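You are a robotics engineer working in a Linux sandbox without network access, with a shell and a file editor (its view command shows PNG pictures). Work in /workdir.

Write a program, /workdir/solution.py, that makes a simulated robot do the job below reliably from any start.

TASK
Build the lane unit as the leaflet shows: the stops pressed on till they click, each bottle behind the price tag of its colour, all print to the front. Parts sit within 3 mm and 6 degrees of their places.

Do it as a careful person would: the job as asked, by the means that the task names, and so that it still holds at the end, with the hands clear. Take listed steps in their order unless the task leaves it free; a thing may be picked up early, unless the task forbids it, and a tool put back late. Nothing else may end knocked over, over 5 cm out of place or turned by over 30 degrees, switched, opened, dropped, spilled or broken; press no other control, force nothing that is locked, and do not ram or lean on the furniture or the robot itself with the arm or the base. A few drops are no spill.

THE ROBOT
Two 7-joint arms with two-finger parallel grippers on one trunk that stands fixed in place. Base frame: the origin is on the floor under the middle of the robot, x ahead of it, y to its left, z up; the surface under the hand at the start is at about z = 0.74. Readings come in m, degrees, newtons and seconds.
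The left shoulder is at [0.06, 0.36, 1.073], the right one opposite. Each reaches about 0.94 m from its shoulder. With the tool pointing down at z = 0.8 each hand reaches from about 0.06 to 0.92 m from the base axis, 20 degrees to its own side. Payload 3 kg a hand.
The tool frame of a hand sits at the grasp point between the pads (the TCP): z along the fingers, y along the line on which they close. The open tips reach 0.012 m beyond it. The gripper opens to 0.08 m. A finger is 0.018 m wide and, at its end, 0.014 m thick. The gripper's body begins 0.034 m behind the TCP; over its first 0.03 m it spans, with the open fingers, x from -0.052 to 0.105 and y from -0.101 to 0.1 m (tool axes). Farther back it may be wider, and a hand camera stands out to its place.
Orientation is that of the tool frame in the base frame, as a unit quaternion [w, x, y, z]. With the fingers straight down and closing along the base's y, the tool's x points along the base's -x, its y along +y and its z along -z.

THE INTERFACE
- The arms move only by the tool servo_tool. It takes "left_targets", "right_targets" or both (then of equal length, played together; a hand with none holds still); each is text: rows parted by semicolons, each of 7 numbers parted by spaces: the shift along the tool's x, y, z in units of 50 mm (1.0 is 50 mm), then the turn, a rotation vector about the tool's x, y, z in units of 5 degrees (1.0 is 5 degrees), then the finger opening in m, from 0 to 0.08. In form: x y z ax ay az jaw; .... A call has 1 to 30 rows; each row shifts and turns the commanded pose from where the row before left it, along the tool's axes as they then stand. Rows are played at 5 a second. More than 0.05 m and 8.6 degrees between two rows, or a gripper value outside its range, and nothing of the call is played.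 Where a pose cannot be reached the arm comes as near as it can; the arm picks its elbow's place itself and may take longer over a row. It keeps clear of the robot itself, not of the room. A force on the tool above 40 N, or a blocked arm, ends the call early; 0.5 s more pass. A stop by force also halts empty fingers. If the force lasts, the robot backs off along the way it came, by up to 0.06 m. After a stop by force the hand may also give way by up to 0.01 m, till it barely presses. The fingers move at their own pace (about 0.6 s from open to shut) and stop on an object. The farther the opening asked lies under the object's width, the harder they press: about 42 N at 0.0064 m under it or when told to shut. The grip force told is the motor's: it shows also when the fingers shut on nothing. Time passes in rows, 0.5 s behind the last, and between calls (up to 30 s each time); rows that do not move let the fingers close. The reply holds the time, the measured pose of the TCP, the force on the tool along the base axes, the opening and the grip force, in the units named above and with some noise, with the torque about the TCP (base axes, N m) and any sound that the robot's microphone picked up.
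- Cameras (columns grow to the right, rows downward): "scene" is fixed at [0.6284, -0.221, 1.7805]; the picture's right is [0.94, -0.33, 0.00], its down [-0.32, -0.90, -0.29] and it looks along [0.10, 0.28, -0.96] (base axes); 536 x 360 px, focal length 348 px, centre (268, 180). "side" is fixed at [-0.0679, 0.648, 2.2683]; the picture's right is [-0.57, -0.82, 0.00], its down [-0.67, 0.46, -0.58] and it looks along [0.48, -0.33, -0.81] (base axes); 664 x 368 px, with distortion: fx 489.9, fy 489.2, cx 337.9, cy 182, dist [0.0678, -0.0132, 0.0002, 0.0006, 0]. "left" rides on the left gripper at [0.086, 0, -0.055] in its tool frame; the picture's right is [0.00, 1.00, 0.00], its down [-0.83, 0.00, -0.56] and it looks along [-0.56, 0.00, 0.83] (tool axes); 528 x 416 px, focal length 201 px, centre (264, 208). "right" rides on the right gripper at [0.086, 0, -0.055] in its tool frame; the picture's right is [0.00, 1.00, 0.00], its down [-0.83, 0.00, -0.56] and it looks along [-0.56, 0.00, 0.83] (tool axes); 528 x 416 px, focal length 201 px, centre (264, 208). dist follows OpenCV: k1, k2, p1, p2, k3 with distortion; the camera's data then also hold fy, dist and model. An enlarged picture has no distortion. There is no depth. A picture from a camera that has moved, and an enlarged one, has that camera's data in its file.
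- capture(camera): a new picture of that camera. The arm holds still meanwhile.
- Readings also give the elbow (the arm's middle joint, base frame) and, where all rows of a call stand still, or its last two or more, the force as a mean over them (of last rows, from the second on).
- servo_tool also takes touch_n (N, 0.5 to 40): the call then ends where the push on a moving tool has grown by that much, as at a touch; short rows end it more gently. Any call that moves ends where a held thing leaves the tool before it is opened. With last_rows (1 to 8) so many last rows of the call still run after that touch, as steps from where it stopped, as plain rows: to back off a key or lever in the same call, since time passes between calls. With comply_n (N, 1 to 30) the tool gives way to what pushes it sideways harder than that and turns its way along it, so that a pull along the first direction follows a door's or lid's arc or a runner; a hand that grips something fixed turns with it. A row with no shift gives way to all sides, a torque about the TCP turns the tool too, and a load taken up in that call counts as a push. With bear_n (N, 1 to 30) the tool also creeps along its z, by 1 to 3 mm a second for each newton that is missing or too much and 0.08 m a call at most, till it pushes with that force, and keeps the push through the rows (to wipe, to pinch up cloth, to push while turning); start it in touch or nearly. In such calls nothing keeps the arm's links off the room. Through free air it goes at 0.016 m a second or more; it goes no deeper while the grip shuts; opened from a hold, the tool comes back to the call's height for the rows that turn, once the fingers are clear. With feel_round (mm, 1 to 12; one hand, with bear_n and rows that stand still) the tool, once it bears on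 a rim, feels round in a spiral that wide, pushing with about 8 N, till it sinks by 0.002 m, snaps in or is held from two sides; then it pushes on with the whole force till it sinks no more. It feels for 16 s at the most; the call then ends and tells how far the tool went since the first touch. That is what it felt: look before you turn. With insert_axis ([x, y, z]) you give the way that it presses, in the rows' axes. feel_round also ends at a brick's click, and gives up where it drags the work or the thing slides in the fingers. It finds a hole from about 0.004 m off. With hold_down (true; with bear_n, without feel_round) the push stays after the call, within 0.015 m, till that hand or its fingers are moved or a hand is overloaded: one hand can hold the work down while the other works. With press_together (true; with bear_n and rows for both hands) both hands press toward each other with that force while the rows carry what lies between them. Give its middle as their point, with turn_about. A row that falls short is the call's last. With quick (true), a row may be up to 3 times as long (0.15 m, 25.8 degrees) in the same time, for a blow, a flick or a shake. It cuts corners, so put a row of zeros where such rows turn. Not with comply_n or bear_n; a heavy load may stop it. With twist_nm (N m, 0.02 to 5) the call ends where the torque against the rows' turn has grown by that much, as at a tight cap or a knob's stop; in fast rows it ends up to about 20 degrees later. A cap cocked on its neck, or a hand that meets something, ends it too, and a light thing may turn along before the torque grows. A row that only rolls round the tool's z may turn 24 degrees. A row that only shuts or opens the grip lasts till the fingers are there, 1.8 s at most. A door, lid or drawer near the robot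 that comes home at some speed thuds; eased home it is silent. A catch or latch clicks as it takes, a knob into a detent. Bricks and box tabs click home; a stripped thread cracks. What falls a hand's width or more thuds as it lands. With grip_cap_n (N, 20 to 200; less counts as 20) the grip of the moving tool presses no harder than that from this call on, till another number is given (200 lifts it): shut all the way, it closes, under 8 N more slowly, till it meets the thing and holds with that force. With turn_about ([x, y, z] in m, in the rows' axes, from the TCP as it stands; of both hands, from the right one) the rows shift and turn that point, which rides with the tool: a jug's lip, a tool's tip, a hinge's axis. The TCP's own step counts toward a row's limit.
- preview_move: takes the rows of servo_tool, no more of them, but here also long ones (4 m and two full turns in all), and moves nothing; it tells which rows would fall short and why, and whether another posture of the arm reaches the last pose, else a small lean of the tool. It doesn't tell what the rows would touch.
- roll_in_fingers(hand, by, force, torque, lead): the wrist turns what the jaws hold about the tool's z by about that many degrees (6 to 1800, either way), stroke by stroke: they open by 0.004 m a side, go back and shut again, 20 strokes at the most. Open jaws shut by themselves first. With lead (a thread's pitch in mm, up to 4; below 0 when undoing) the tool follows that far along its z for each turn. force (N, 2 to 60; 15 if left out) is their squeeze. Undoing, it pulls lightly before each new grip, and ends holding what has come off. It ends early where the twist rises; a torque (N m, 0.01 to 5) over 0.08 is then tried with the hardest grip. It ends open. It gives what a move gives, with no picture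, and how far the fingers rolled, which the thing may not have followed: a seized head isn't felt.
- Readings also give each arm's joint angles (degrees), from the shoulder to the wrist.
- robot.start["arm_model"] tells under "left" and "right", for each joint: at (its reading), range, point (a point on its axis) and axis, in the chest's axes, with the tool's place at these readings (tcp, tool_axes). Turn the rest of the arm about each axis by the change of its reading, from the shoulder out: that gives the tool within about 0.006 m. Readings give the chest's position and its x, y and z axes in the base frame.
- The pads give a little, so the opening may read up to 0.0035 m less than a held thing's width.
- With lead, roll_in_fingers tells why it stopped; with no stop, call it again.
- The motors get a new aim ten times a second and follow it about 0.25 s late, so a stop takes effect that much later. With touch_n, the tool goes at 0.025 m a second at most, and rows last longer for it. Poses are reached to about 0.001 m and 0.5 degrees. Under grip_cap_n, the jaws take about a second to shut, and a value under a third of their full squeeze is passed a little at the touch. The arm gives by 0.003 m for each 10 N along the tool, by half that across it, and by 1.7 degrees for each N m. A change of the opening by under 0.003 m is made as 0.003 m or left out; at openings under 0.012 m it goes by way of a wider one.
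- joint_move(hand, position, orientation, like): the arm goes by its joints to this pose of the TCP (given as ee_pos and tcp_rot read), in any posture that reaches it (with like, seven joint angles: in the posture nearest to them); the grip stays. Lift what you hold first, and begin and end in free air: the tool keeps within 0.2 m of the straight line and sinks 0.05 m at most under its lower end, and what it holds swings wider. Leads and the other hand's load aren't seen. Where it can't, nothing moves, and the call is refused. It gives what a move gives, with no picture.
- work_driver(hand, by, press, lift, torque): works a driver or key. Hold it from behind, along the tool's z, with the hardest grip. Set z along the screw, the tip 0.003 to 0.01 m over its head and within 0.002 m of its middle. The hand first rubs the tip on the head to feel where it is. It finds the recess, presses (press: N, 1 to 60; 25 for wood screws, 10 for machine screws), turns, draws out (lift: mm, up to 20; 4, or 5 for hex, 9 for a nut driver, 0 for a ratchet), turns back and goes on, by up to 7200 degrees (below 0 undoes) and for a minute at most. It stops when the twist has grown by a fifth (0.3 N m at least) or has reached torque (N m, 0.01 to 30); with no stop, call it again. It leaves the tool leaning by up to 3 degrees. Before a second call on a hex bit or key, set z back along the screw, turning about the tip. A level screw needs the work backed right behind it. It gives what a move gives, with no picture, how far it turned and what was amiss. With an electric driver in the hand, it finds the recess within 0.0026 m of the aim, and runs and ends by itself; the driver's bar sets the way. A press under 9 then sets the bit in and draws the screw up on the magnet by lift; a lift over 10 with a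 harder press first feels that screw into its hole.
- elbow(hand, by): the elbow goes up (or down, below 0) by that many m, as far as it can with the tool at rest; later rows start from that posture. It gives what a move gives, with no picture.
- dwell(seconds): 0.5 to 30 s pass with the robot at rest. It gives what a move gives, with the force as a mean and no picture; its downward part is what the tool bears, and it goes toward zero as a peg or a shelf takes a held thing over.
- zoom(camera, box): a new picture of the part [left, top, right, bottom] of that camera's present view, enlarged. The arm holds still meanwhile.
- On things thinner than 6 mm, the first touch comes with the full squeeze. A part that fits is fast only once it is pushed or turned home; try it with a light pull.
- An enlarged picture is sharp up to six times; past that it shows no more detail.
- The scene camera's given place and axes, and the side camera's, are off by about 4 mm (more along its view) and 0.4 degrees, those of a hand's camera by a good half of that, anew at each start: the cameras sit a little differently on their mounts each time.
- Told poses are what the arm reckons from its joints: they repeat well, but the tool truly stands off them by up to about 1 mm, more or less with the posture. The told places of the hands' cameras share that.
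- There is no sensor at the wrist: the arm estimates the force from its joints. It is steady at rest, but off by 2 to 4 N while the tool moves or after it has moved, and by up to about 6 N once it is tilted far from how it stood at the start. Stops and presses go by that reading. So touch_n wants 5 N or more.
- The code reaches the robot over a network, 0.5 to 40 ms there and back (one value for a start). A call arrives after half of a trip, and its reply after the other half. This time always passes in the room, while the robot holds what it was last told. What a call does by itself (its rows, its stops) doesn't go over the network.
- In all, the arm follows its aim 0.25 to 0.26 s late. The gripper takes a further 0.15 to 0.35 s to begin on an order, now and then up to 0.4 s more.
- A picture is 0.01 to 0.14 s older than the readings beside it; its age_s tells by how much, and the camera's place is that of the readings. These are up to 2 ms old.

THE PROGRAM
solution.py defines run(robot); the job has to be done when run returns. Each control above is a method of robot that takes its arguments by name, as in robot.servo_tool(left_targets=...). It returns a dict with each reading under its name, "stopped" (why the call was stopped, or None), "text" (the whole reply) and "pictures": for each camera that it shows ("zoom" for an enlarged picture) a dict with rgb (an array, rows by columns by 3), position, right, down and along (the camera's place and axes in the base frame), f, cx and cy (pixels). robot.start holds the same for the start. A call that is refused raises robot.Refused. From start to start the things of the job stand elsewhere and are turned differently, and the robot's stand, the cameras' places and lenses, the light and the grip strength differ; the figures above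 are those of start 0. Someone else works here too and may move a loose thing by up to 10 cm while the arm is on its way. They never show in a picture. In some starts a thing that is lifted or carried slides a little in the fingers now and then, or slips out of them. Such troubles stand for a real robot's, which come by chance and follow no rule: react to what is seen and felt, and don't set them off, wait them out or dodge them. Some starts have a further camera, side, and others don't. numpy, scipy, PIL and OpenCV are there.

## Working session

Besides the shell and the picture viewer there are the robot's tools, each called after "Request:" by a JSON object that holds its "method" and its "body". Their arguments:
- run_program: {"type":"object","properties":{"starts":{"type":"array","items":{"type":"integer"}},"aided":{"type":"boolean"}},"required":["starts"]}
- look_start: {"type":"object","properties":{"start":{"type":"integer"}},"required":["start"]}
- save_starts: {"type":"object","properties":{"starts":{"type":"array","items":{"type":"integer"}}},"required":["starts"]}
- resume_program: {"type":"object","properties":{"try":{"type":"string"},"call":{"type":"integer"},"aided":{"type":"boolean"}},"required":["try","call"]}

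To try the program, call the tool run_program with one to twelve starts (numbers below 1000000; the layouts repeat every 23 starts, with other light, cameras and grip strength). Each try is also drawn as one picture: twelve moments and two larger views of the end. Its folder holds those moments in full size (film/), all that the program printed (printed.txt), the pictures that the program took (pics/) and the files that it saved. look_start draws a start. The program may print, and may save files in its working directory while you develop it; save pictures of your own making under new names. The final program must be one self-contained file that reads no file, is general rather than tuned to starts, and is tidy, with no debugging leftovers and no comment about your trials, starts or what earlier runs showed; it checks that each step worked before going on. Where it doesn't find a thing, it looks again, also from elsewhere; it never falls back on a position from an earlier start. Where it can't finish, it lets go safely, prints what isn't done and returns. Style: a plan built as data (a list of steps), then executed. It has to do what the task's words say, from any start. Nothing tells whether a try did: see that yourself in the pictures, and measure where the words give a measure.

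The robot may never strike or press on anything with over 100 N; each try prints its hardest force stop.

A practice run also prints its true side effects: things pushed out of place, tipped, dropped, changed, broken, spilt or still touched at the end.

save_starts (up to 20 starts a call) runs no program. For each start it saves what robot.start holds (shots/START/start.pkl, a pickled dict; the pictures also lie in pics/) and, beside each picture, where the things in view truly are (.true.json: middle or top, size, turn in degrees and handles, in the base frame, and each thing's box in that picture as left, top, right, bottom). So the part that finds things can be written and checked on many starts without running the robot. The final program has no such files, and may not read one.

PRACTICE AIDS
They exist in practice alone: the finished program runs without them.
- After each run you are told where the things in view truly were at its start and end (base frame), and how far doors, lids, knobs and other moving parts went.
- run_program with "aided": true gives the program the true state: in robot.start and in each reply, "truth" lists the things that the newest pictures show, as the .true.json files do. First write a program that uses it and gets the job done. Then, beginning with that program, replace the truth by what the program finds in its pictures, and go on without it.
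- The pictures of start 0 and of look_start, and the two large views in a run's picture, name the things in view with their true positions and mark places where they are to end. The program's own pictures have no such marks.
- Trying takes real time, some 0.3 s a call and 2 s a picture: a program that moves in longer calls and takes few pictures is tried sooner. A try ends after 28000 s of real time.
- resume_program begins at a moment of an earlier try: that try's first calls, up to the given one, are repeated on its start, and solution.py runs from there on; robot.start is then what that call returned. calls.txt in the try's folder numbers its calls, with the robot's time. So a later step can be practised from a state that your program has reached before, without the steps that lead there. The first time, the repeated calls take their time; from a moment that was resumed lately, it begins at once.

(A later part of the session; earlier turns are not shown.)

```bash
cd /workdir && cat src/e_arm.py
```

```text
# ---------------------------------------------------------------- one arm and its camera

DOWN = turn(Y, 180)
MOUNT = shift(86, 0, -55) @ turn(Y, -34.22) @ turn(Z, 90)
WRIST, WRIST_OFFSET, UPPER_ARM, FOREARM, REACH = 207.0, 88.0, 327.0, 393.0, 715.0


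class Trouble(Exception):
    """A step did not go as planned."""


class Blocked(Trouble):
    """A hand cannot get where it should."""


class Arm:
    def __init__(self, robot, name):
        self.robot, self.name, self.side = robot, name, 1 if name == "left" else -1
        model = robot.start["arm_model"][name]
        self.shoulder = 1000 * (np.array(robot.start["chest position"]) + model["point"][0])
        self.twists, self.easy_joints = np.add(model["range"][-1], (12, -12)), list(model["at"])
        self.load, self.grip, self.width = None, None, 0.0      # the held part, its pose in the tool frame, its width
        self.clicked = self.fell_short = False
        self.read(robot.start)
        self.jaw = round(self.opening)
        self.told_mount = inv(self.pose) @ camera_pose(robot.start["pictures"][name])
        self.told_mount[:3, :3] = MOUNT[:3, :3]
        self.mount, self.table_tone, self.other = MOUNT, None, None
        self.aside = shift(600, self.side * 450, 1030) @ DOWN

    def read(self, reply):
        w, x, y, z = reply[f"{self.name}_tcp_rot"]
        self.pose = shift(1000 * np.array(reply[f"{self.name}_ee_pos"]))
        self.pose[:3, :3] = Rotation.from_quat([x, y, z, w]).as_matrix()
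        self.opening, self.joints = 1000 * reply[f"{self.name}_opening"], reply[f"{self.name}_joint angles"]
        self.clicked |= any(sound in reply.get("text", "").partition("heard:")[2] for sound in ("snap", "click"))

    def call(self, control, **arguments):
        """Works a control and takes note of what both hands report."""
        reply = control(**arguments)
        self.read(reply)
        self.other.read(reply)
        for arm in (self, self.other):
            if arm.load:
                arm.load.pose = arm.pose @ arm.grip
                if arm.opening < 0.4 * arm.width or "left the tool" in (reply["stopped"] or ""):
                    arm.load.lose()
                    arm.load = None
                    raise Trouble("the part slipped out of the fingers")
        return reply

    @property
    def hand(self):
        return hand_shape(round(self.opening)), self.pose

    def at(self, pose):
        return distance(self.pose, pose) < 2 and angle(self.pose, pose) < 1

    @property
    def wound(self):
        """Whether the first and third joints have turned far against each other, toward their ends."""
        return max(abs(self.joints[0]), abs(self.joints[2])) > 80

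    def swing(self, goal):
        """Goes to a pose by the joints, into an easy posture."""
        with suppress(self.robot.Refused):
            self.call(self.robot.joint_move, hand=self.name, position=list(goal[:3, 3] / 1000), like=self.easy_joints,
                      orientation=list(np.roll(Rotation.from_matrix(goal[:3, :3]).as_quat(), 1)))

    def wrist(self, poses):
        """Where the wrist is at these tool poses."""
        axis, inward = poses[..., :3, 2], self.shoulder - poses[..., :3, 3]
        return poses[..., :3, 3] - WRIST * axis + WRIST_OFFSET * unit(np.cross(np.cross(axis, inward), axis))

    def stretch(self, poses):
        return np.linalg.norm(self.wrist(poses) - self.shoulder, axis=-1)

    def wrist_angles(self, poses):
        """The last three joints' angles at these tool poses, with the elbow up."""
        ahead, stretch = unit(self.wrist(poses) - self.shoulder), self.stretch(poses)[..., None]
        dip = np.arccos(np.clip((FOREARM ** 2 + stretch ** 2 - UPPER_ARM ** 2) / (2 * FOREARM * stretch), -1, 1))
        aside = unit(np.cross(Z, ahead))
        forearm = np.cos(dip) * ahead + np.sin(dip) * np.cross(aside, ahead)
        along_x, along_y, along_z = np.einsum("...ji,...j->i...", poses[..., :3, :3], -forearm)
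        roll = np.arctan2(*(np.sum(poses[..., :3, 2] * way, axis=-1) for way in (aside, np.cross(aside, forearm))))
        twist = self.side * np.degrees(np.arctan2(along_y, along_x)) - self.twists.mean()
        return np.degrees(roll), np.degrees(np.arccos(-along_z)), (twist + 180) % 360 - 180 + self.twists.mean()

    def strain(self, poses):
        """A price for holding the tool so; infinite where the arm cannot."""
        (roll, bend, twist), stretch = self.wrist_angles(poses), self.stretch(poses)
        lean = np.degrees(np.arccos(np.clip(-poses[..., 2, 2], -1, 1)))
        price = (np.maximum(stretch - 660, 0) / 12) ** 2 + 3 * np.maximum(stretch - 710, 0) + (lean / 25) ** 2
        price += (np.maximum(np.abs(roll) - 70, 0) / 20) ** 2 + (np.maximum(30 - bend, 0) / 6) ** 2 + (twist / 70) ** 2
        possible = (stretch < REACH) & (stretch > 280) & (twist > self.twists[0]) & (twist < self.twists[1])
        return np.where(possible & (lean < 110), price, np.inf)

    @staticmethod
    def rows(path, step, swing=8.0):
        poses = [path[0], *along(path, step, swing)]
        return np.array([[*T[:3, 3], *rotvec(T)] for T in inv(poses[:-1]) @ poses[1:]])

    def targets(self, rows):
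        lines = (" ".join(f"{v:.5f}" for v in (*row[:3] / 50, *row[3:] / 5, self.jaw / 1000)) for row in rows)
        return {f"{self.name}_targets": ";".join(lines)}

    def can_follow(self, path):
        rows = self.rows([self.pose, *path[:-1:len(path) // 12 + 1], path[-1]], 300, 60)
        return "fall short" not in self.robot.preview_move(**self.targets(rows))["text"]

    def play(self, rows, **options):
        """Plays rows of shifts and turns; gives the reason if they were cut short."""
        for first in range(0, len(rows), 30):
            reply = self.call(self.robot.servo_tool, **self.targets(rows[first:first + 30]), **options)
            self.fell_short = "out of reach" in reply["text"]
            if reply["stopped"] or self.fell_short and first + 30 < len(rows):
                return reply["stopped"] or "it fell short"
        return None

    def follow(self, path, step=40.0):
        stopped = self.play(self.rows([self.pose, *path], step))
        if stopped or distance(self.pose, path[-1]) > 15:
            raise Blocked(f"the {self.name} arm did not get there: {stopped or 'it fell short'}")

    def settle(self, goal, tolerance, error=None, tries=6, gain=0.6):
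        """Corrects the tool's pose till the error is within the tolerance."""
        for _ in range(tries):
            if (error() if error else distance(self.pose, goal) + angle(self.pose, goal)) < tolerance:
                return
            self.follow([between(self.pose, goal, gain)], 15)

    def feel(self, goal, force, step=5.0):
        """Moves toward a pose till the tool meets this force; tells whether it did."""
        ahead = unit((goal - self.pose)[:3, 3])
        if self.play(self.rows([self.pose, goal], step), touch_n=force):
            return True
        held_up = (goal - self.pose)[:3, 3] @ ahead > 2.5 and not self.fell_short
        if held_up:
            self.play(self.rows([goal, self.pose], 15))
        return held_up

    def press(self, force):
        """Pushes straight down with this force and eases off."""
        self.feel(raised(self.pose, -0.9 * force), force, 2.5)

    def set_jaw(self, opening):
        self.jaw = round(float(np.clip(opening, 0, 80)))
        self.play(np.zeros((1, 6)))

    def release(self, opening):
        self.load = None
        self.set_jaw(opening)

    def rest(self, seconds=0.5):
        self.call(self.robot.dwell, seconds=seconds)

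    def snap(self, box=None):
        if box is None:
            return self.robot.capture(camera=self.name)["pictures"][self.name]
        return self.robot.zoom(camera=self.name, box=[int(v) for v in box])["pictures"]["zoom"]

    def calibrate(self):
        """Finds from the open fingers how the camera sits on the hand; tells whether that worked."""
        picture = Picture(self.snap((132, 180, 396, 388)), MOUNT)
        if calibrate(picture, self.opening) < 0.6:
            return False
        self.mount = picture.pose
        return True

    def look(self, points=None):
        """A picture from the hand, enlarged to hold just these points."""
        box, view = None, self.robot.start["pictures"][self.name]
        if points is not None:
            whole = Picture(view, self.pose @ self.mount)
            uv = np.clip(whole.pixels(points), 0, whole.size)
            size = whole.size * np.clip(1.1 * np.max(np.ptp(uv, axis=0) / whole.size), 1 / 6, 1)
            corner = np.clip((uv.min(0) + uv.max(0) - size) / 2, 0, whole.size - size)
            box = (*corner, *corner + size)
        data = self.snap(box)
        self.pose = camera_pose(data) @ inv(self.told_mount)
        picture = Picture(data, self.pose @ self.mount, [self.hand, self.other.hand], self.table_tone)
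        picture.tool = self.pose
        return picture


def viewing(target, azimuth, elevation, reach):
    """The tool pose from which its camera sees a point clear of the fingers; azimuth 0 looks ahead."""
    eye = target - reach * apply(turn(Z, azimuth) @ turn(Y, elevation), X)
    return shift(eye) @ turn(Z, azimuth) @ turn(Y, elevation - 65) @ DOWN @ shift(-MOUNT[:3, 3])
```

```bash
cd /workdir && cat -n src/f_plan.py
```

```text
     1	
     2	
     3	# ---------------------------------------------------------------- grasps and ways
     4	
     5	DETOUR, HANDOVER = 25.0, 45.0        # prices of taking a part anew from the table, or from the other hand
     6	
     7	
     8	@dataclass(eq=False)
     9	class Grasp:
    10	    pose: np.ndarray         # of the tool, in the part's frame
    11	    width: float
    12	    price: float = 0.0
    13	    shallow: bool = False    # only the finger tips reach the part
    14	
    15	
    16	@lru_cache(maxsize=None)
    17	def grasps_of(kind):
    18	    found = []
    19	    for grip in kind.grips:
    20	        leans = range(-180, 180, 15) if grip.spare else range(-120, 121, 5)
    21	        for (rank, point), lean, flip in product(enumerate(grip.points), leans, (0, 180)):
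    22	            pose = shift(point) @ turn(grip.axis, lean) @ turn(np.cross(Y, grip.axis), 90) @ turn(Z, flip) @ DOWN
    23	            pose = pose @ shift(0, 0, -grip.depth)
    24	            if clearance(hand_shape(grip.width + 6), pose, [(kind.shape, np.eye(4))], 3) > 2.5:
    25	                found.append(Grasp(pose, grip.width, 0.6 * rank + 10 * grip.spare + grip.depth, grip.depth > 8))
    26	    return found
    27	
    28	
    29	def approach(tool):
    30	    """The side from which the fingers come to a grasp: from above, if the pads allow it."""
    31	    across = tool[:3, 1]
    32	    return unit(Z - across[2] * across) if abs(across[2]) < 0.7 else -tool[:3, 2]
    33	
    34	
    35	@dataclass(eq=False)
    36	class Stand:
    37	    """A part's pose where it is taken or let go."""
    38	    pose: np.ndarray
    39	    spare: tuple = (16,)     # by how much the jaws may be wider than the part there; the best first
    40	    price: float = 0.0
    41	    askew: float = 0.0       # of the pads against the part, about its y
    42	    rooms: dict = field(default_factory=dict)
    43	
    44	    def tool(self, grasp_poses):
    45	        tools = self.pose @ grasp_poses
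    46	        tools[..., :3, :3] = turn(self.pose[:3, 1], self.askew)[:3, :3] @ tools[..., :3, :3]
    47	        return tools
    48	
    49	
    50	@dataclass(eq=False)
    51	class Move:
    52	    price: float
    53	    arm: Arm
    54	    grasp: Grasp
    55	    start: Stand             # None for a part that is held already
    56	    end: Stand
    57	    final: bool = False      # whether the end is the part's place on the base
    58	    passed: Grasp = None     # with which the other hand takes the part over at the end
    59	
    60	    def __lt__(self, other):
    61	        return self.price < other.price
    62	
    63	
    64	def gap(shape, pose, obstacles, limit=20.0):
    65	    return clearance(shape, pose, obstacles, min(limit, apply(pose, shape.corners)[:, 2].min() - TABLE))
    66	
    67	
    68	def hands_part(kind, first, second, least):
    69	    """Whether each of two hands can come to its grasp of a part, and leave it, while the other holds on."""
    70	    for (moving, still), back in product(((first, second), (second, first)), (0, 20, 45)):
    71	        hand, pose = hand_shape(moving.width + 14), moving.pose @ shift(0, 0, -back)
    72	        if (clearance(hand, pose, [(hand_shape(still.width), still.pose)], 8) < least
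    73	                or clearance(hand, pose, [(kind.shape, np.eye(4))], 3) < 2):
    74	            return False
    75	    return True
    76	
    77	
    78	class Planner:
    79	    def __init__(self, scene, arms):
    80	        self.scene, self.arms = scene, arms
    81	        self.spurned = []        # parts, arms and grasps that have not worked together
    82	        self.random = np.random.default_rng(0)
    83	
    84	    def room(self, thing, stand, grasp):
    85	        """A price for the tightness of a grasp and of the way to it, and the jaws' opening for it."""
    86	        if grasp not in stand.rooms:
    87	            others, tool, best = self.scene.known(thing), stand.tool(grasp.pose), (np.inf, 0)
    88	            fixed, loose = (bodies(other for other in others if other.loose == wanted) for wanted in (False, True))
    89	            poses = [shift(back * approach(tool)) @ tool for back in (0, 12, 30, 60)]
    90	            shut = clearance(hand_shape(grasp.width), tool, fixed, 6)
    91	            for rank, spare in enumerate(stand.spare):
    92	                opening, least = round(max(grasp.width + spare, 12)), shut
    93	                for pose, (obstacles, doubt) in product(poses, ((fixed, 0), (loose, 3))):
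    94	                    if least > 1.2:
    95	                        least = min(least, clearance(hand_shape(opening), pose, obstacles, least + doubt) - doubt)
    96	                if least > 1.2 and all(clearance(hand_shape(opening), pose, [(thing.shape, stand.pose)], 1) > 0
    97	                                       for pose in poses[1:]):
    98	                    best = min(best, (rank + 0.4 * (6 - least) ** 2, opening))
    99	                if least > 5 or least < -8:
   100	                    break
   101	            stand.rooms[grasp] = best
   102	        return stand.rooms[grasp]
   103	
   104	    def moves(self, thing, ends, starts=(None,), arms=None, grasps=None):
   105	        """The ways to take a part from one of the starts to one of the ends with one grasp; the cheapest first."""
   106	        grasps = grasps or grasps_of(thing.kind)
   107	        poses, corners, queue = np.array([g.pose for g in grasps]), hand_shape(40).corners, []
   108	        for arm, start, end in product(arms or self.arms, starts, ends):
   109	            prices = np.array([g.price for g in grasps])
   110	            for failed in (grasp.pose for *pair, grasp in self.spurned if pair == [thing, arm]):
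   111	                prices += 25 * np.exp(-4 * np.sum((poses - failed)[:, :3, :3] ** 2, axis=(1, 2)))
   112	            for stand in filter(None, (start, end)):
   113	                tools = stand.tool(poses)
   114	                prices += stand.price + (arm.strain(tools) + arm.strain(raised(tools, 40))) / 2
   115	                prices += max(0, -arm.side * stand.pose[1, 3]) / 25
   116	                prices[(tools[:, 2, :3] @ corners.T).min(1) + tools[:, 2, 3] < TABLE + 1.2] = np.inf
   117	            queue += [(Move(prices[k], arm, grasps[k], start, end), False) for k in np.flatnonzero(prices < np.inf)]
   118	        heapq.heapify(queue)
   119	        while queue:
   120	            move, priced = heapq.heappop(queue)
   121	            if priced:
   122	                yield move
   123	                continue
   124	            for stand in sorted(filter(None, (move.start, move.end)), key=lambda stand: -len(stand.rooms)):
   125	                move.price += self.room(thing, stand, move.grasp)[0] if move.price < np.inf else 0
   126	            if move.price < np.inf:
   127	                heapq.heappush(queue, (move, True))
   128	
   129	    def source(self, thing):
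   130	        """Where a part's next move begins.
   131	
   132	        The jaws may set a plate upright that leans in a slot, and may meet the board askew, as its rack is far off.
   133	        """
   134	        for arm in self.arms:
   135	            if arm.load is thing:
   136	                return dict(arms=[arm], grasps=[Grasp(inv(arm.grip), arm.width)])
   137	        starts, upright = [Stand(thing.pose, (20, 12, 7))], levelled(thing.pose)
   138	        if thing.kind.rack and upright[2, 2] > 0.9 and 1.5 < angle(thing.pose, upright) < 9:
   139	            starts[0].price = 15
   140	            for price, pivot in ((0, 0 * Z), (8, thing.shape.middle)):
   141	                pose = levelled(thing.pose @ shift(pivot)) @ shift(-pivot)
   142	                sway = 2 * np.linalg.norm(apply(pose - thing.pose, thing.shape.corners), axis=1).max()
   143	                starts.append(Stand(pose, (sway + 14, sway + 4), price))
   144	        elif thing.kind is BOARD:
   145	            starts += [Stand(thing.pose, (20,), 1.5 * abs(slant), slant) for slant in (-4, -2, 2, 4)]
   146	        return dict(starts=starts)
   147	
   148	    def direct(self, thing, goal, source=None):
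   149	        move = next(self.moves(thing, [goal], **(source or self.source(thing))), None)
   150	        if move:
   151	            move.final = True
   152	        return move
   153	
   154	    def clear_places(self, thing, rest=np.eye(4)):
   155	        """For clear places on the table near the robot, the poses that a part could take there in this attitude."""
   156	        others, shape = self.scene.obstacles(thing), thing.shape
   157	        spots = grid(400, 40) + [620, 0, TABLE]
   158	        prices = np.linalg.norm(spots - thing.middle, axis=1) + 2 * np.abs(spots[:, 0] - 620)
   159	        for spot in spots[np.argsort(prices)[:150]]:
   160	            poses = [on_table(shape, shift(spot) @ turn(Z, yaw) @ rest @ shift(-shape.middle))
   161	                     for yaw in range(-180, 180, 20)]
   162	            poses = [pose for pose in poses if min(map(self.scene.margin, apply(pose, shape.corners)[::3])) > 35
   163	                     and clearance(shape, pose, others, 26) > 25]
   164	            if poses:
   165	                yield poses
   166	
   167	    def by_table(self, thing, goal, source, bound):
   168	        """The cheapest move that stands a part on the table so that a new grasp takes it to the goal."""
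   169	        best, tips = None, (0, -8, -15) if thing.kind is STOP and thing.pose[2, 2] < 0.9 else (0,)
   170	        for count, poses in enumerate(islice(self.clear_places(thing), 8)):
   171	            for pose in poses if count < 2 or bound == np.inf else ():
   172	                stands = [Stand(pose @ turn_about(thing.shape.low[0] * X, tip * Y), price=-tip / 4) for tip in tips]
   173	                move = next(self.moves(thing, stands, **source), None)
   174	                if move and move.price + DETOUR < bound:
   175	                    onward = self.direct(thing, goal, dict(starts=[Stand(pose, (20, 12))]))
   176	                    move.price += DETOUR + (onward.price if onward else np.inf)
   177	                    if move.price < bound:
   178	                        best, bound = move, move.price
   179	        return best
   180	
   181	    def by_hand(self, thing, ends, source, bound):
   182	        """The cheapest move that passes a part to the other hand, which then takes it to one of the ends."""
   183	        gives = list(islice(self.moves(thing, [None], **source), 40))
   184	        takes = [take for arm in {give.arm.other for give in gives}
   185	                 for take in islice(self.moves(thing, ends, arms=[arm], grasps=grasps_of(thing.kind)[::3]), 80)]
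   186	        pairs = [(give, take) for give, take in product(gives, takes) if give.arm is not take.arm]
   187	        best = None
   188	        for give, take in sorted(pairs, key=lambda pair: pair[0].price + pair[1].price)[:2000]:
   189	            price = give.price + take.price + HANDOVER
   190	            if price + 10 < bound and hands_part(thing.kind, give.grasp, take.grasp, 7):
   191	                strain, pose = self.meeting(thing, give, take)
   192	                if price + strain < bound:
   193	                    bound = price + strain
   194	                    best = Move(bound, give.arm, give.grasp, give.start, Stand(pose), passed=take.grasp)
   195	        return best
   196	
   197	    def meeting(self, thing, give, take):
   198	        """A price, and the part's pose in the air where two hands can both hold it."""
   199	        spins = self.random.normal(size=(2000, 4))
   200	        spins[:200, :2] = 0
   201	        poses = np.tile(np.eye(4), (len(spins), 1, 1))
   202	        poses[:, :3, :3] = Rotation.from_quat(spins).as_matrix()
   203	        poses[:, :3, 3] = self.random.uniform([610, -100, TABLE + 110], [660, 100, TABLE + 230], (len(spins), 3))
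   204	        poses = poses @ shift(-thing.shape.middle)
   205	        prices, spread = (1 - poses[:, 2, 2]) * thing.shape.extent / 5, 0.0
   206	        for move, back in product((give, take), (0, 90)):
   207	            tools = poses @ move.grasp.pose @ shift(0, 0, -back)
   208	            prices += move.arm.strain(tools) / 2
   209	            spread += move.arm.side * move.arm.posture(tools)[0][:, 1] / 2
   210	        prices += np.maximum(380 - spread, 0) / 15
   211	        obstacles = self.scene.obstacles(thing)
   212	        for k in np.argsort(prices)[:12]:
   213	            held = [(hand_shape(move.grasp.width), poses[k] @ move.grasp.pose) for move in (give, take)]
   214	            if spread[k] > 200 and all(gap(*body, obstacles, 40) > 35 for body in [(thing.shape, poses[k]), *held]):
   215	                return prices[k], poses[k]
   216	        return np.inf, None
   217	
   218	    def anywhere(self, thing, source):
   219	        """A move to a clear place of the table, with the part upright if that can be."""
   220	        grasp = next(self.moves(thing, [None], **source)).grasp
   221	        for rest, height in ((np.eye(4), 0), (levelled(DOWN @ inv(grasp.pose)), 4)):
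   222	            for poses in islice(self.clear_places(thing, shift(-rest[:3, 3]) @ rest), 8):
   223	                move = next(self.moves(thing, [Stand(raised(pose, height)) for pose in poses], **source), None)
   224	                if move:
   225	                    return move
   226	        return None
   227	
   228	    def drag_ends(self, thing):
   229	        """Where a part could be drawn to, priced by what it may catch on and by how much room it has there."""
   230	        shape, others, ends = thing.shape, self.scene.obstacles(thing), []
   231	        for heading in range(0, 360, 20):
   232	            snag = 0.0
   233	            for length in range(15, 121, 15):
   234	                pose = shift(apply(turn(Z, heading), length * X)) @ thing.pose
   235	                snag = max(snag, -clearance(shape, raised(pose, 1.5), others, 0))
   236	                corners = apply(raised(laid_flat(shape, pose), 25), shape.corners)
   237	                crowding = sum(70 - other.nearest(apply(inv(at), corners), 70) for other, at in others)
   238	                far = min(np.linalg.norm(corners.mean(0) - arm.shoulder) for arm in self.arms)
   239	                if length > 20 and self.scene.margin(corners.mean(0)) > 40 + shape.extent / 2:
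   240	                    ends.append(Stand(pose, (0,), 25 * snag + crowding / 8 + max(0, far - 850) / 2 + length / 30))
   241	        return sorted(ends, key=lambda end: end.price)[:40]
   242	
   243	    def drag(self, thing):
   244	        """A move in which the finger tips bear on a part that no grasp fits, and draw it to where it has room."""
   245	        shape, up, others, touches = thing.shape, thing.pose[2, :3], self.scene.obstacles(thing), []
   246	        (points, normals), half = shape.skin, shape.high - shape.middle
   247	        inner = (half - np.abs(points - shape.middle) > 0.7 * np.minimum(half, 12)) | (np.abs(up) > 0.6)
   248	        tops = apply(thing.pose, points[(normals @ up > 0.5) & inner.all(axis=1)])
   249	        while len(tops):
   250	            prices = np.linalg.norm((tops - thing.middle)[:, :2], axis=1) / 8 - (tops - thing.middle)[:, 2] / 2
   251	            top = tops[prices.argmin()]
   252	            touches += [Grasp(inv(thing.pose) @ shift(top) @ turn(Z, yaw) @ turn(Y, lean) @ DOWN
   253	                              @ shift(9 * np.sign(lean), 0, -12), 0, prices.min())
   254	                        for yaw, lean in product(range(0, 360, 15), (0, -25, 25, 50))]
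   255	            tops = tops[np.linalg.norm(tops - top, axis=1) > shape.extent / 6]
   256	        for move in islice(self.moves(thing, self.drag_ends(thing), [Stand(thing.pose, (0,))], grasps=touches), 200):
   257	            course = along([stand.tool(move.grasp.pose) for stand in (move.start, move.end)], 10, 5)
   258	            if all(gap(hand_shape(12), pose, others) > 2 for pose in course):
   259	                return move
   260	        return None
   261	
   262	    def route(self, thing, goal):
   263	        """The next move on a part's way to its goal; where no grasp suits both ends, the part is taken anew."""
   264	        source = self.source(thing)
   265	        best = self.direct(thing, goal, source)
   266	        if best and best.price < DETOUR + 15:
   267	            return best
   268	        if not any(self.moves(thing, [None], **source)):
   269	            return self.drag(thing) if "starts" in source else None
   270	        if thing.kind is not BOARD:
   271	            best = self.by_table(thing, goal, source, best.price if best else np.inf) or best
   272	        best = self.by_hand(thing, [goal], source, best.price if best else np.inf) or best
   273	        if best or thing.kind is BOARD:
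   274	            return best
   275	        upright = [Stand(pose) for pose in next(self.clear_places(thing), ())]
   276	        return self.by_hand(thing, upright, source, np.inf) or self.anywhere(thing, source)
   277	
   278	    @staticmethod
   279	    def aloft(arm, pose, height):
   280	        """The pose at another height, drawn in as far as the arm's reach demands."""
   281	        pose = raised(pose, height - pose[2, 3])
   282	        poses = np.array([shift(k * unit((arm.shoulder - pose[:3, 3]) * [1, 1, 0])) @ pose for k in range(0, 200, 2)])
   283	        return poses[np.argmax(arm.posture(poses)[1] < REACH)]
   284	
   285	    def leeway(self, arm, pose, obstacles):
   286	        """How clear hand, wrist and load are of the obstacles, and how far the load is from the table's edge."""
   287	        wrist = arm.posture(pose)[0]
   288	        least = gap(hand_shape(max(arm.jaw, round(arm.opening))), pose, obstacles)
   289	        least = min(least, *(shape.nearest(apply(inv(at), wrist[None]), 80) - 60 for shape, at in obstacles))
   290	        if not arm.load:
   291	            return np.array([least, 15])
   292	        held = pose @ arm.grip
   293	        return np.array([gap(arm.load.shape, held, obstacles, least + 10) - 10,
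   294	                         self.scene.margin(apply(held, arm.load.shape.middle)) - 25])
   295	
   296	    @staticmethod
   297	    def courses(arm, goal):
   298	        """Groups of courses to the goal, the better first: straight or swerving, then by way of an upright tool."""
   299	        start, across = arm.pose, unit(np.cross(Z, (goal - arm.pose)[:3, 3]))
   300	
   301	        def upright(part):
   302	            where = between(start, goal, part)[:3, 3]
   303	            twist = np.interp(part, (0, 1), [arm.posture(end)[2] for end in (start, goal)])
   304	            heading = np.degrees(np.arctan2(*(where - arm.shoulder)[1::-1]))
   305	            return shift(where) @ turn(Z, heading + arm.side * twist) @ DOWN
   306	
   307	        swerves = [[shift(swerve * across) @ between(start, goal, part) for part in (0.15, 0.85)]
   308	                   for swerve in (-70, 70, -140, 140) if arm.load and distance(start, goal) > 100]
   309	        for group in ([[], *swerves], [[upright(0.5)]], [[shift(-90 * X) @ upright(0.5)]],
   310	                      [[upright(part) for part in (0.1, 0.5, 0.9)]]):
   311	            yield [[start, *along([start, *via, goal], 38, 15)] for via in group]
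   312	
   313	    def skim(self, arm, course, floor, clear):
   314	        """A path along the course that is as low as it can be, with slopes over what is in the way."""
   315	        heights = []
   316	        for pose in course:
   317	            levels = floor + np.arange(0, 300, 15)
   318	            heights.append(next((level for level in levels if clear(self.aloft(arm, pose, level))), None))
   319	            if heights[-1] is None:
   320	                return None
   321	        steps = np.abs(np.subtract.outer(*[np.arange(len(course))] * 2))
   322	        heights = np.max(heights - 30 * np.maximum(steps - 1, 0), axis=1)
   323	        return [*(self.aloft(arm, pose, height) for pose, height in zip(course, heights)), course[-1]]
   324	
   325	    def hazard(self, arm, path):
   326	        """A price for carrying the load along a path: high up, or near the table's edge."""
   327	        corners = [apply(pose @ arm.grip, arm.load.shape.corners) for pose in path] if arm.load else ()
   328	        return sum((c[:, 2].min() - TABLE) * (1 + (90 / max(self.scene.margin(c.mean(0)), 20)) ** 2) for c in corners)
   329	
   330	    def way(self, arm, goal):
   331	        """Tool poses that lead to the goal clear of everything on the table."""
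   332	        start, obstacles = arm.pose, self.scene.obstacles(arm.load) + [arm.other.hand]
   333	        if clearance(hand_shape(arm.jaw), goal, [arm.other.hand], 30) < (5 if arm.other.load else 30):
   334	            raise Blocked("the other hand is in the way")
   335	        tight = [(self.leeway(arm, end, obstacles) - 1, end) for end in (start, goal)]
   336	
   337	        def clear(pose):
   338	            needs = [least + [max(0, np.linalg.norm((pose - end)[:2, 3]) - 30) / 10, -5] for least, end in tight]
   339	            return (arm.posture(pose)[1] < REACH + 4
   340	                    and np.all(self.leeway(arm, pose, obstacles) >= np.min([(15, 15), *needs], axis=0)))
   341	
   342	        low, high = sorted([start[2, 3], goal[2, 3]])
   343	        for group, floor in product(self.courses(arm, goal), (low if arm.load else high, high + 60, high + 150)):
   344	            paths = filter(None, (self.skim(arm, course, floor, clear) for course in group))
   345	            for path in sorted(paths, key=lambda path: self.hazard(arm, path)):
   346	                if all(map(clear, along([start, *path], 15, 8))) and arm.can_follow(path):
   347	                    return path
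   348	        raise Blocked(f"the {arm.name} hand has no clear way")
   349	
   350	    def post(self, arm, target, tool, opening):
   351	        """A pose from which an arm watches the other one at work on the target, well clear of it."""
   352	        working = [(hand_shape(opening), raised(tool, height)) for height in (0, 60, 120)]
   353	        obstacles = working + self.scene.obstacles(arm.other.load)
   354	        best = (-np.inf, arm.aside)
   355	        for azimuth, reach, elevation in product((55, 40, 70, 25), (380, 450, 520), (40, 30)):
   356	            pose = viewing(target, -arm.side * azimuth, elevation, reach)
   357	            least = gap(hand_shape(80), pose, obstacles, 70)
   358	            if arm.strain(pose) < np.inf and least > 40:
   359	                eye = apply(inv(tool), apply(pose, MOUNT[:3, 3]))
   360	                hidden = hand_shape(opening).hides(eye, apply(inv(tool), target + grid(40, 20))).any(axis=1).mean()
   361	                merit = least - abs(azimuth - 55) / 2 - reach / 10 + elevation / 2 - 60 * hidden
   362	                best = max(best, (merit, pose), key=lambda item: item[0])
   363	        return best[1]
   364	
   365	    def lookout(self, target, azimuth):
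   366	        """The free arm, and its pose, that sees a place best from this side; None if neither can."""
   367	        obstacles, best = self.scene.obstacles(), (np.inf, None)
   368	        for arm, elevation, reach in product(self.arms, (55, 70, 40), (280, 360, 450)):
   369	            pose = viewing(target, azimuth, elevation, reach)
   370	            price = arm.strain(pose) + reach / 40 + abs(elevation - 55) / 5 + max(0, -arm.side * pose[1, 3]) / 25
   371	            if price < best[0] and not arm.load and gap(hand_shape(80), pose, obstacles, 60) > 50:
   372	                best = (price, (arm, pose))
   373	        return best[1]
```

```bash
cd /workdir && cat -n src/g_cell.py src/h_steps.py
```

```text
     1	
     2	
     3	# ---------------------------------------------------------------- handling
     4	
     5	SIDES = ((10, 170), (50, 200), (-15, 300), (80, 120), (20, 420))      # azimuths and distances from the middle
     6	
     7	
     8	def around(point, reach):
     9	    return point + reach * np.vstack([np.eye(3), -np.eye(3)]) * [1, 1, 0.4]
    10	
    11	
    12	@dataclass
    13	class Entry:
    14	    """How a held part stands to its place on the base."""
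    15	    arm: Arm
    16	    base: Thing
    17	    seat: np.ndarray
    18	    slant: np.ndarray = field(default_factory=lambda: np.eye(4))
    19	
    20	    def tip(self, degrees, inset):
    21	        """Makes a long part go in with the corner on the hand's side first, this far from the end of its slot."""
    22	        side = np.sign(inv(self.arm.grip)[1, 3] + 10 * self.arm.side)
    23	        corner = side * self.arm.load.shape.high[1] * Y
    24	        self.slant = shift(-side * inset * Y) @ turn_about(corner, -side * degrees * X)
    25	
    26	    def tool(self, height):
    27	        return raised(self.base.pose @ self.seat, height) @ self.slant @ inv(self.arm.grip)
    28	
    29	    def offsets(self):
    30	        corners = self.arm.load.shape.corners
    31	        return apply(inv(self.base.pose @ self.seat) @ self.arm.load.pose - self.slant, corners[corners[:, 2] < 1])
    32	
    33	    def height(self):
    34	        return self.offsets()[:, 2].max()
    35	
    36	    def stray(self):
    37	        return np.abs(self.offsets()[:, :2]).max()
    38	
    39	
    40	class Cell:
    41	    """Both arms at work on the scene."""
    42	
    43	    def __init__(self, robot):
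    44	        self.arms = left, right = Arm(robot, "left"), Arm(robot, "right")
    45	        left.other, right.other = right, left
    46	        self.scene = Scene()
    47	        self.planner = Planner(self.scene, self.arms)
    48	
    49	    def park(self, arm):
    50	        """Moves a hand aside, where its shoulder can be unwound."""
    51	        if not arm.at(arm.aside):
    52	            arm.follow(self.planner.way(arm, arm.aside))
    53	        if arm.wound:
    54	            arm.unwind()
    55	
    56	    def go(self, arm, goal):
    57	        """Moves a hand over everything on the table; if need be, its arm unwinds and the other one makes way."""
    58	        hindrances = [arm] * arm.wound + [arm.other] * (not arm.other.load)
    59	        while not arm.at(goal):
    60	            try:
    61	                return arm.follow(self.planner.way(arm, goal))
    62	            except Blocked:
    63	                if not hindrances:
    64	                    raise
    65	                self.park(hindrances.pop(0))
    66	
    67	    def go_to_work(self, arm, goal):
    68	        """The same, with room left in the joints for the moves that follow."""
    69	        if not arm.wound:
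    70	            self.go(arm, goal)
    71	        if arm.wound:
    72	            self.park(arm)
    73	            self.go(arm, goal)
    74	
    75	    def look_from(self, arm, pose, points=None):
    76	        """A list with the picture from there; empty if the hand cannot get there."""
    77	        try:
    78	            self.go(arm, pose)
    79	        except Blocked:
    80	            return []
    81	        return [arm.look(points)]
    82	
    83	    def overview(self, arm):
    84	        """Calibrates an arm's camera over the table and takes its first picture."""
    85	        arm.jaw = 80
    86	        home = shift(680, arm.side * 235, TABLE + 310) @ DOWN
    87	        for lean in (0, 20, -15):
    88	            arm.follow([raised(arm.pose, max(0, home[2, 3] - arm.pose[2, 3])), home @ turn(Y, lean)])
    89	            arm.set_jaw(80)
    90	            if arm.calibrate():
    91	                break
    92	        picture = arm.look()
    93	        spots = grid(200, 10) + [770, home[1, 3], TABLE]
    94	        arm.table_tone = np.median(tones(picture.sample(picture.rgb, spots[picture.shows(spots)])), axis=0)
    95	        picture.table_tone = arm.table_tone
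    96	        self.scene.find_top(picture)
    97	        return picture
    98	
    99	    def wide_views(self, azimuth, across):
   100	        """A picture from each free hand, of its own side of the table."""
   101	        return [picture for arm in self.arms if not arm.load for picture in self.look_from(
   102	            arm, viewing(np.array([760, arm.side * across, TABLE]), -arm.side * azimuth, 50, 400))]
   103	
   104	    def close_views(self, target, reach, azimuths=(-50, 50, 0)):
   105	        """Pictures of one place from several sides."""
   106	        lookouts = filter(None, (self.planner.lookout(target, azimuth) for azimuth in azimuths))
   107	        return [picture for arm, pose in lookouts for picture in self.look_from(arm, pose, around(target, reach))]
   108	
   109	    def survey(self):
   110	        pictures = [self.overview(arm) for arm in self.arms] + self.wide_views(55, 230)
   111	        self.find_base(pictures)
   112	        self.scene.find_leaflet(pictures)
   113	        self.look_for(self.scene.parts, pictures)
   114	        self.scene.note_racks()
   115	
   116	    def look_for(self, things, pictures=()):
   117	        """Finds these things in the pictures at hand, or else in new ones from other sides."""
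   118	        pictures = list(pictures)
   119	        for side in (None, *SIDES):
   120	            if side:
   121	                pictures = pictures[-2:] + self.wide_views(*side)
   122	            for thing in things:
   123	                if pictures and (thing.pose is None or not thing.faced and thing.was is None):
   124	                    self.scene.find(thing, pictures)
   125	            if all(thing.pose is not None and (thing.faced or thing.was is not None) for thing in things):
   126	                return
   127	
   128	    def find_base(self, pictures=()):
   129	        self.scene.base.lose()
   130	        self.look_for([self.scene.base], pictures)
   131	        if self.scene.base.pose is None:
   132	            raise Trouble("the base is nowhere to be seen")
   133	
   134	    def find_again(self, thing, place):
   135	        """Looks for a lost part where it was and then all over the table, till a close look bears it out."""
   136	        scene, pictures = self.scene, []
   137	        hints = near_places(place) if thing.was is not None and distance(thing.was, place) < 120 else []
   138	        for side in SIDES if thing.was is None else (None, *SIDES):
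   139	            if side is None:
   140	                pictures = self.close_views(np.append(thing.was[:2, 3], TABLE + 20), 170)
   141	            else:
   142	                pictures = pictures[-2:] + self.wide_views(*side)
   143	            share = scene.find(thing, pictures, hints) if pictures else 0.0
   144	            if share and (side or share < 0.65 or not (thing.resting and thing.faced)):
   145	                close = self.close_views(thing.middle, thing.shape.extent + 30, (20, -70, 70))
   146	                share = scene.find(thing, close, hints) if close else share
   147	            if share > 0.5:
   148	                return
   149	            thing.pose = None
   150	        raise Trouble("the part is nowhere to be seen")
   151	
   152	    def goal(self, kind, seat):
   153	        return Stand(self.scene.base.pose @ seat, (20, 12) if kind is BOARD else (8, 5))
   154	
   155	    def watch(self, move, tool):
   156	        target = self.scene.base.pose[:3, 3] * 0.4 + move.end.pose[:3, 3] * 0.6 + 25 * Z
   157	        return self.planner.post(move.arm.other, target, tool, move.grasp.width + 8)
   158	
   159	    def reach_for(self, thing, move):
   160	        """Brings a hand over a part and looks; gives the move made to fit, or None if the part is not as expected."""
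   161	        scene, arm, tool, before = self.scene, move.arm, move.start.tool(move.grasp.pose), thing.pose
   162	        post = self.watch(move, move.end.pose @ move.grasp.pose) if move.final else arm.other.aside
   163	        self.go(arm.other, post if arm.side * (tool - post)[1, 3] > 280 else arm.other.aside)
   164	        arm.jaw = move.start.rooms[move.grasp][1]
   165	        above = shift(45 * approach(tool)) @ tool
   166	        above = self.planner.aloft(arm, above, max(above[2, 3], TABLE + 130))
   167	        back = shift(-70 * tool[:3, 2] * [1, 1, 0]) @ above
   168	        if tool[2, 2] < -0.8 or arm.strain(back) == np.inf or gap(hand_shape(arm.jaw), back, scene.obstacles()) < 15:
   169	            back = above
   170	        self.go_to_work(arm, back)
   171	        pictures = [arm.look()]
   172	        near = [part for part in scene.known(thing) if part.loose and distance(part.pose, before) < 200] + [thing]
   173	        for part in near:
   174	            scene.check(part, pictures)
   175	        if any(part.pose is None for part in near) or distance(thing.pose, before) > 10 or angle(thing.pose, before) > 15:
   176	            return None
   177	        self.go(arm, above)
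   178	        ends = [None if move.passed else move.end]
   179	        fitted = next(self.planner.moves(thing, ends, self.planner.source(thing)["starts"], [arm], [move.grasp]), None)
   180	        return fitted and replace(move, start=fitted.start)
   181	
   182	    def close_on(self, arm, thing, grasp, tool, side):
   183	        """Comes to a grasp from this side and shuts the fingers; backs off if they do not hold the part."""
   184	        before, opening = shift(45 * side) @ tool, arm.jaw
   185	        arm.follow([before], 15)
   186	        arm.settle(before, 1.5)
   187	        met = arm.feel(tool @ shift(0, 0, 3 * grasp.shallow), 7)
   188	        if not met or grasp.shallow and distance(arm.pose, tool) < 4:
   189	            if not grasp.shallow:
   190	                arm.settle(tool, 0.7, tries=3)
   191	            arm.set_jaw(0)
   192	            if max(grasp.width - 4, 2) < arm.opening < grasp.width + 2.5:
   193	                arm.load, arm.grip, arm.width = thing, inv(grasp.pose), grasp.width
   194	                return
   195	            arm.set_jaw(opening)
   196	        arm.follow([before], 15)
   197	        raise Blocked("the fingers do not get hold of the part")
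   198	
   199	    def take(self, thing, move):
   200	        arm, tool = move.arm, move.start.tool(move.grasp.pose)
   201	        arm.jaw = opening = move.start.rooms[move.grasp][1]
   202	        self.close_on(arm, thing, move.grasp, tool, approach(tool))
   203	        thing.sunk, lifted = 0.0, raised(arm.pose, 20 + max(thing.kind.rack, 0 if thing.resting else thing.kind.rim))
   204	        if arm.feel(lifted, 18) and arm.feel(lifted, 12):
   205	            arm.release(opening)
   206	            thing.lose()
   207	            raise Blocked("the part is stuck")
   208	
   209	    def balance(self, arm, board, opening):
   210	        """The board stands free only if it is let go quite upright, so the fingers right it till it stays."""
   211	        seat, place = board.seat, arm.pose
   212	        for _ in range(8):
   213	            arm.release(arm.width + 3)
   214	            arm.rest(2)
   215	            arm.set_jaw(opening)
   216	            arm.rest()
   217	            pictures, freedoms = self.look_at_base(arm, board)
   218	            if not freedoms or self.scene.sits(board, pictures) or board.pose is None:
   219	                return
   220	            fault, back = inv(self.scene.base.pose @ seat) @ board.pose, self.scene.base.pose[:3, 0]
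   221	            board.seat = seat
   222	            if np.abs(fault[:3, 3]).max() > 3 or angle(fault, np.eye(4)) > 5:
   223	                return
   224	            place = shift(-0.7 * np.sign(fault[0, 2]) * back) @ place
   225	            arm.settle(place, 0.2, lambda: abs((arm.pose - place)[:3, 3] @ back), gain=1.0)
   226	            arm.set_jaw(0)
   227	        arm.set_jaw(opening)
   228	
   229	    def let_go(self, move):
   230	        arm, opening = move.arm, move.end.rooms[move.grasp][1]
   231	        if arm.load.kind is BOARD and move.final:
   232	            self.balance(arm, arm.load, opening)
   233	        else:
   234	            arm.release(opening)
   235	        clear = shift(25 * approach(arm.pose)) @ arm.pose
   236	        arm.follow([clear, self.planner.aloft(arm, clear, arm.pose[2, 3] + 70)], 15)
   237	
   238	    def set_down(self, thing, move):
   239	        arm, tool = move.arm, move.end.pose @ move.grasp.pose
   240	        self.go(arm, raised(tool, 30))
   241	        arm.feel(raised(tool, -5), 7)
   242	        self.let_go(move)
   243	        thing.pose = laid_flat(thing.shape, thing.pose)
   244	
   245	    def drag(self, thing, move):
   246	        """Bears on a part with the finger tips and draws it along; it has to be looked for afterwards."""
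   247	        arm, tool = move.arm, move.start.tool(move.grasp.pose)
   248	        arm.jaw, others = 0, self.scene.obstacles(thing)
   249	        arm.follow([raised(tool, 15)], 15)
   250	        if arm.feel(raised(tool, -10), 6):
   251	            legs = round(distance(move.start.pose, move.end.pose) / 15)
   252	            leg = shift((move.end.pose - move.start.pose)[:3, 3] / legs)
   253	            for _ in range(legs):
   254	                rows = np.vstack([np.zeros((2, 6)), arm.rows([arm.pose, leg @ arm.pose], 5)])
   255	                if (gap(hand_shape(0), leg @ arm.pose, others) < 1.5
   256	                        or arm.play(rows, bear_n=6, insert_axis=list(-arm.pose[2, :3]))):
   257	                    break
   258	        arm.follow([self.planner.aloft(arm, arm.pose, arm.pose[2, 3] + 70)], 15)
   259	        thing.pose = between(move.start.pose, move.end.pose, 0.7)
   260	        thing.lose()
   261	
   262	    def hand_over(self, thing, move):
   263	        giver, taker, grasp = move.arm, move.arm.other, move.passed
   264	        self.go(giver, move.end.pose @ move.grasp.pose)
   265	        taker.jaw = grasp.width + 14
   266	        self.go_to_work(taker, thing.pose @ grasp.pose @ shift(0, 0, -90))
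   267	        giver.rest()
   268	        self.scene.in_hand(thing, [arm.look(around(thing.middle, thing.shape.extent + 20)) for arm in (giver, taker)])
   269	        giver.grip, tool = inv(giver.pose) @ thing.pose, thing.pose @ grasp.pose
   270	        if angle(tool, taker.pose) < 30 and hands_part(thing.kind, Grasp(inv(giver.grip), giver.width), grasp, 3):
   271	            self.close_on(taker, thing, grasp, tool, -tool[:3, 2])
   272	            giver.release(giver.width + 14)
   273	            giver.follow([giver.pose @ shift(0, 0, -90)], 15)
   274	            self.go(giver, giver.aside)
   275	
   276	    def look_at_base(self, arm, thing):
   277	        """A picture from each hand of a part at the base, and the freedoms of the base and the cameras in them."""
   278	        under = np.vstack([thing.corners * [1, 1, 0] + [dx, dy, TABLE] for dx, dy in product((-55, 55), repeat=2)])
   279	        pictures = [arm.look(np.vstack([thing.corners, under])),
   280	                    arm.other.look(np.vstack([thing.corners, self.scene.base.corners]))]
   281	        if arm.load:
   282	            thing.pose = arm.pose @ arm.grip
   283	        return pictures, self.scene.register(pictures)
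   284	
   285	    def measure(self, arm):
   286	        """Finds how the held part and the base stand to each other; tells whether the base is still there."""
   287	        arm.rest()
   288	        pictures, freedoms = self.look_at_base(arm, arm.load)
   289	        if freedoms:
   290	            self.scene.in_hand(arm.load, pictures, freedoms)
   291	            arm.grip = inv(arm.pose) @ arm.load.pose
   292	        return bool(freedoms)
   293	
   294	    def build_in(self, thing, move, seat):
   295	        """Lines a held part up with its place and lowers it home; leaves off if the grasp no longer suits."""
   296	        arm, rim, entry = move.arm, thing.kind.rim, Entry(move.arm, self.scene.base, seat)
   297	        post = self.watch(move, entry.tool(0))
   298	        for attempt in range(5):
   299	            if thing.kind is BOARD:
   300	                entry.tip(6, 4)
   301	            if not attempt:
   302	                self.go_to_work(arm, entry.tool(rim + 35))
   303	                self.go(arm.other, post)
   304	                if arm.feel(entry.tool(rim + 10), 8):
   305	                    arm.follow([raised(arm.pose, 8)])
   306	            if not self.measure(arm):
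   307	                arm.follow([self.planner.aloft(arm, arm.pose, arm.pose[2, 3] + 90)], 15)
   308	                return self.find_base()
   309	            if distance(inv(arm.grip), move.grasp.pose) > 5 or angle(inv(arm.grip), move.grasp.pose) > 5:
   310	                return arm.follow([raised(arm.pose, 20)], 15)
   311	            near = entry.stray() < 2.5
   312	            arm.follow([entry.tool(max(entry.height(), rim + 6))], 15)
   313	            if arm.feel(entry.tool(rim + 3), 8) or not near:
   314	                continue
   315	            arm.settle(entry.tool(rim + 3), 0.3, entry.stray, 8)
   316	            if self.lower(arm, entry):
   317	                thing.seat = seat
   318	                return self.let_go(move)
   319	            arm.feel(raised(arm.pose, rim + 10 - entry.offsets()[:, 2].min()), 18)
   320	        raise Blocked("the part does not go into its place")
   321	
   322	    def lower(self, arm, entry):
   323	        """Lowers a part that is lined up, and presses a stop on; tells whether it went home."""
   324	        kind, arm.clicked = arm.load.kind, False
   325	        arm.feel(entry.tool(-5), 6)
   326	        smooth = entry.height() < 2.5
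   327	        if entry.height() > 5:
   328	            arm.play(np.zeros((5, 6)), bear_n=8, feel_round=3, insert_axis=list(-arm.pose[2, :3]))
   329	            arm.follow([entry.tool(entry.height())], 15)
   330	            arm.feel(entry.tool(-5), 6)
   331	        if kind is BOARD:
   332	            return entry.height() < 5 and self.level(arm, entry)
   333	        if kind is not STOP:
   334	            return smooth or entry.height() < 6 and self.measure(arm) and entry.height() < 2.5
   335	        for force in (26, 33):
   336	            if entry.height() < 7 and not arm.clicked:
   337	                arm.press(force)
   338	        return arm.clicked
   339	
   340	    def level(self, arm, entry):
   341	        """Draws the board's first corner to the end of the slot and lets the other one down after it."""
   342	        for degrees, inset, height in ((2.6, -1, 10), (0, -1, 9), (0, 0, -5)):
   343	            entry.tip(degrees, inset)
   344	            if arm.feel(entry.tool(height), 7) and height > 0:
   345	                return False
   346	        if entry.height() > 5 or not self.measure(arm) or entry.height() > 2.5:
   347	            return False
   348	        arm.settle(entry.tool(entry.height()), 0.8, tries=3)
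   349	        return True
   350	
   351	    def confirm(self, arm, thing):
   352	        """Looks whether a part that was just let go sits in its place; a stop has shown that by its click."""
   353	        if thing.kind is not STOP:
   354	            pictures, freedoms = self.look_at_base(arm, thing)
   355	            if freedoms and not self.scene.sits(thing, pictures):
   356	                raise Trouble("the part does not sit in its place")
   357	
   358	    def install(self, thing, seat):
   359	        """Brings a part to its place on the base, by as many grasps as that takes."""
   360	        for _ in range(10):
   361	            for other in self.scene.parts:
   362	                if other is not thing and other.pose is None and other.was is not None:
   363	                    with suppress(Trouble):
   364	                        self.find_again(other, self.scene.base.pose @ seat)
   365	            if thing.pose is None:
   366	                self.find_again(thing, self.scene.base.pose @ seat)
   367	                if thing.kind is not STOP and in_place(thing, self.scene.base.pose @ seat):
   368	                    thing.seat = seat
   369	                    return
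   370	            move = self.planner.route(thing, self.goal(thing.kind, seat))
   371	            if move is None:
   372	                if not any(arm.load for arm in self.arms):
   373	                    thing.lose()
   374	                raise Trouble("no grasp suits the part")
   375	            try:
   376	                self.carry_out(thing, move, seat)
   377	            except Blocked:
   378	                self.planner.spurned.append((thing, move.arm, move.grasp))
   379	                raise
   380	            if thing.seat is not None:
   381	                return self.confirm(move.arm, thing)
   382	        raise Trouble("the part cannot be brought to its place")
   383	
   384	    def carry_out(self, thing, move, seat):
   385	        if move.start:
   386	            move = self.reach_for(thing, move)
   387	            if move is None:
   388	                return
   389	            if not move.grasp.width:
   390	                return self.drag(thing, move)
   391	            self.take(thing, move)
   392	        if move.final:
   393	            self.build_in(thing, move, seat)
   394	        elif move.passed:
   395	            self.hand_over(thing, move)
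   396	        else:
   397	            self.set_down(thing, move)
   398	
   399	    def inspect(self):
   400	        """Looks the unit over from both sides; parts that are out of place become loose again."""
   401	        scene = self.scene
   402	        pictures = self.close_views(scene.base.middle + 65 * Z, 190, (-45, 45))
   403	        if pictures and scene.register(pictures):
   404	            for part in scene.parts:
   405	                if part.seat is not None and part.kind is not STOP:
   406	                    scene.sits(part, pictures)
   407	
   408	    def back_off(self, put_down):
   409	        """Lifts the hands clear after a trouble and, if asked, puts a held part on the table."""
   410	        for arm in self.arms:
   411	            if arm.pose[2, 3] < TABLE + 110:
   412	                arm.feel(self.planner.aloft(arm, arm.pose, arm.pose[2, 3] + 60), 15)
   413	            move = put_down and arm.load and self.planner.anywhere(arm.load, self.planner.source(arm.load))
   414	            if move:
   415	                self.set_down(arm.load, move)
   416	
   417	    def withdraw(self):
   418	        for arm in self.arms:
   419	            self.go(arm, arm.aside)
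   420	
   421	
   422	# ---------------------------------------------------------------- the job
   423	
   424	@dataclass(eq=False)
   425	class Step:
   426	    stage: int               # the leaflet's picture; steps of one stage may come in any order
   427	    name: str
   428	    kind: Kind
   429	    colour: str
   430	    seat: np.ndarray         # the part's pose on the base
   431	    price: float = 0.0       # a higher one lets other steps of the stage go first
   432	
   433	
   434	def make_plan():
   435	    lanes = list(zip(LANES, LANES.values(), ("green", "yellow", "orange")))
   436	    return [*(Step(2, f"{lane} stop", STOP, "black", shift(8.6, y, FLOOR)) for lane, y, _ in lanes),
   437	            *(Step(3, f"{slot} divider", DIVIDER, "white", shift(13.2, y, FLOOR)) for slot, y in SLOTS.items()),
   438	            *(Step(4, f"{colour} tag", TAG, colour, shift(-67, y, FLOOR), 10 * (y == 0)) for _, y, colour in lanes),
   439	            Step(5, "front fence", FENCE, "pale blue", shift(-41, 0, FLOOR)),
   440	            *(Step(6, f"{colour} bottle", BOTTLE, colour, shift(-21, y, FLOOR), 10 * (y == 0))
   441	              for _, y, colour in lanes),
   442	            Step(7, "back board", BOARD, "teal", shift(67.5, 0, FLOOR))]
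   443	
   444	
   445	def undone(cell, plan):
   446	    return [step for step in plan if not any(part.seat is step.seat for part in cell.scene.parts)]
   447	
   448	
   449	def next_up(cell, steps, failures):
   450	    """Of the steps of the earliest stage, the one to do now, with the part for it. Strayed parts go first."""
   451	    options = []
   452	    for step, part in product(steps, [arm.load for arm in cell.arms if arm.load] or cell.scene.parts):
   453	        if step.stage == steps[0].stage and (part.kind, part.colour) == (step.kind, step.colour) and part.seat is None:
   454	            goal = cell.goal(step.kind, step.seat)
   455	            move = part.pose is not None and cell.planner.direct(part, goal)
   456	            price = (move.price if move else 200) + step.price
   457	            if part.was is not None:
   458	                price += min(distance(part.was, goal.pose), 120) - 1000
   459	            options.append((price + 100 * failures[step] + 400 * failures[part], step, part))
   460	    return min(options, key=lambda option: option[0])[1:]
   461	
   462	
   463	def execute(cell, plan):
   464	    """Works through the plan till a last look finds every part in its place, or a step keeps failing."""
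   465	    failures = Counter()
   466	    for _ in range(3):
   467	        while steps := undone(cell, plan):
   468	            if cell.scene.base.pose is None:
   469	                cell.find_base()
   470	            step, part = next_up(cell, steps, failures)
   471	            try:
   472	                cell.install(part, step.seat)
   473	            except Trouble as trouble:
   474	                print(f"{step.name}: {trouble}")
   475	                failures.update([step, part])
   476	                if failures[step] > 7:
   477	                    return
   478	                with suppress(Trouble):
   479	                    cell.back_off(put_down=failures[step] % 2 == 0 and part.kind is not BOARD)
   480	        cell.inspect()
   481	        if not undone(cell, plan):
   482	            return
   483	
   484	
   485	def run(robot):
   486	    cell, plan = Cell(robot), make_plan()
   487	    for action in (lambda: (cell.survey(), execute(cell, plan)), lambda: cell.back_off(put_down=True), cell.withdraw):
   488	        try:
   489	            action()
   490	        except (Trouble, robot.Refused) as trouble:
   491	            print(trouble)
   492	    left = [step.name for step in undone(cell, plan)]
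   493	    print(f"Not done: {', '.join(left)}." if left else "The lane unit is built.")
```

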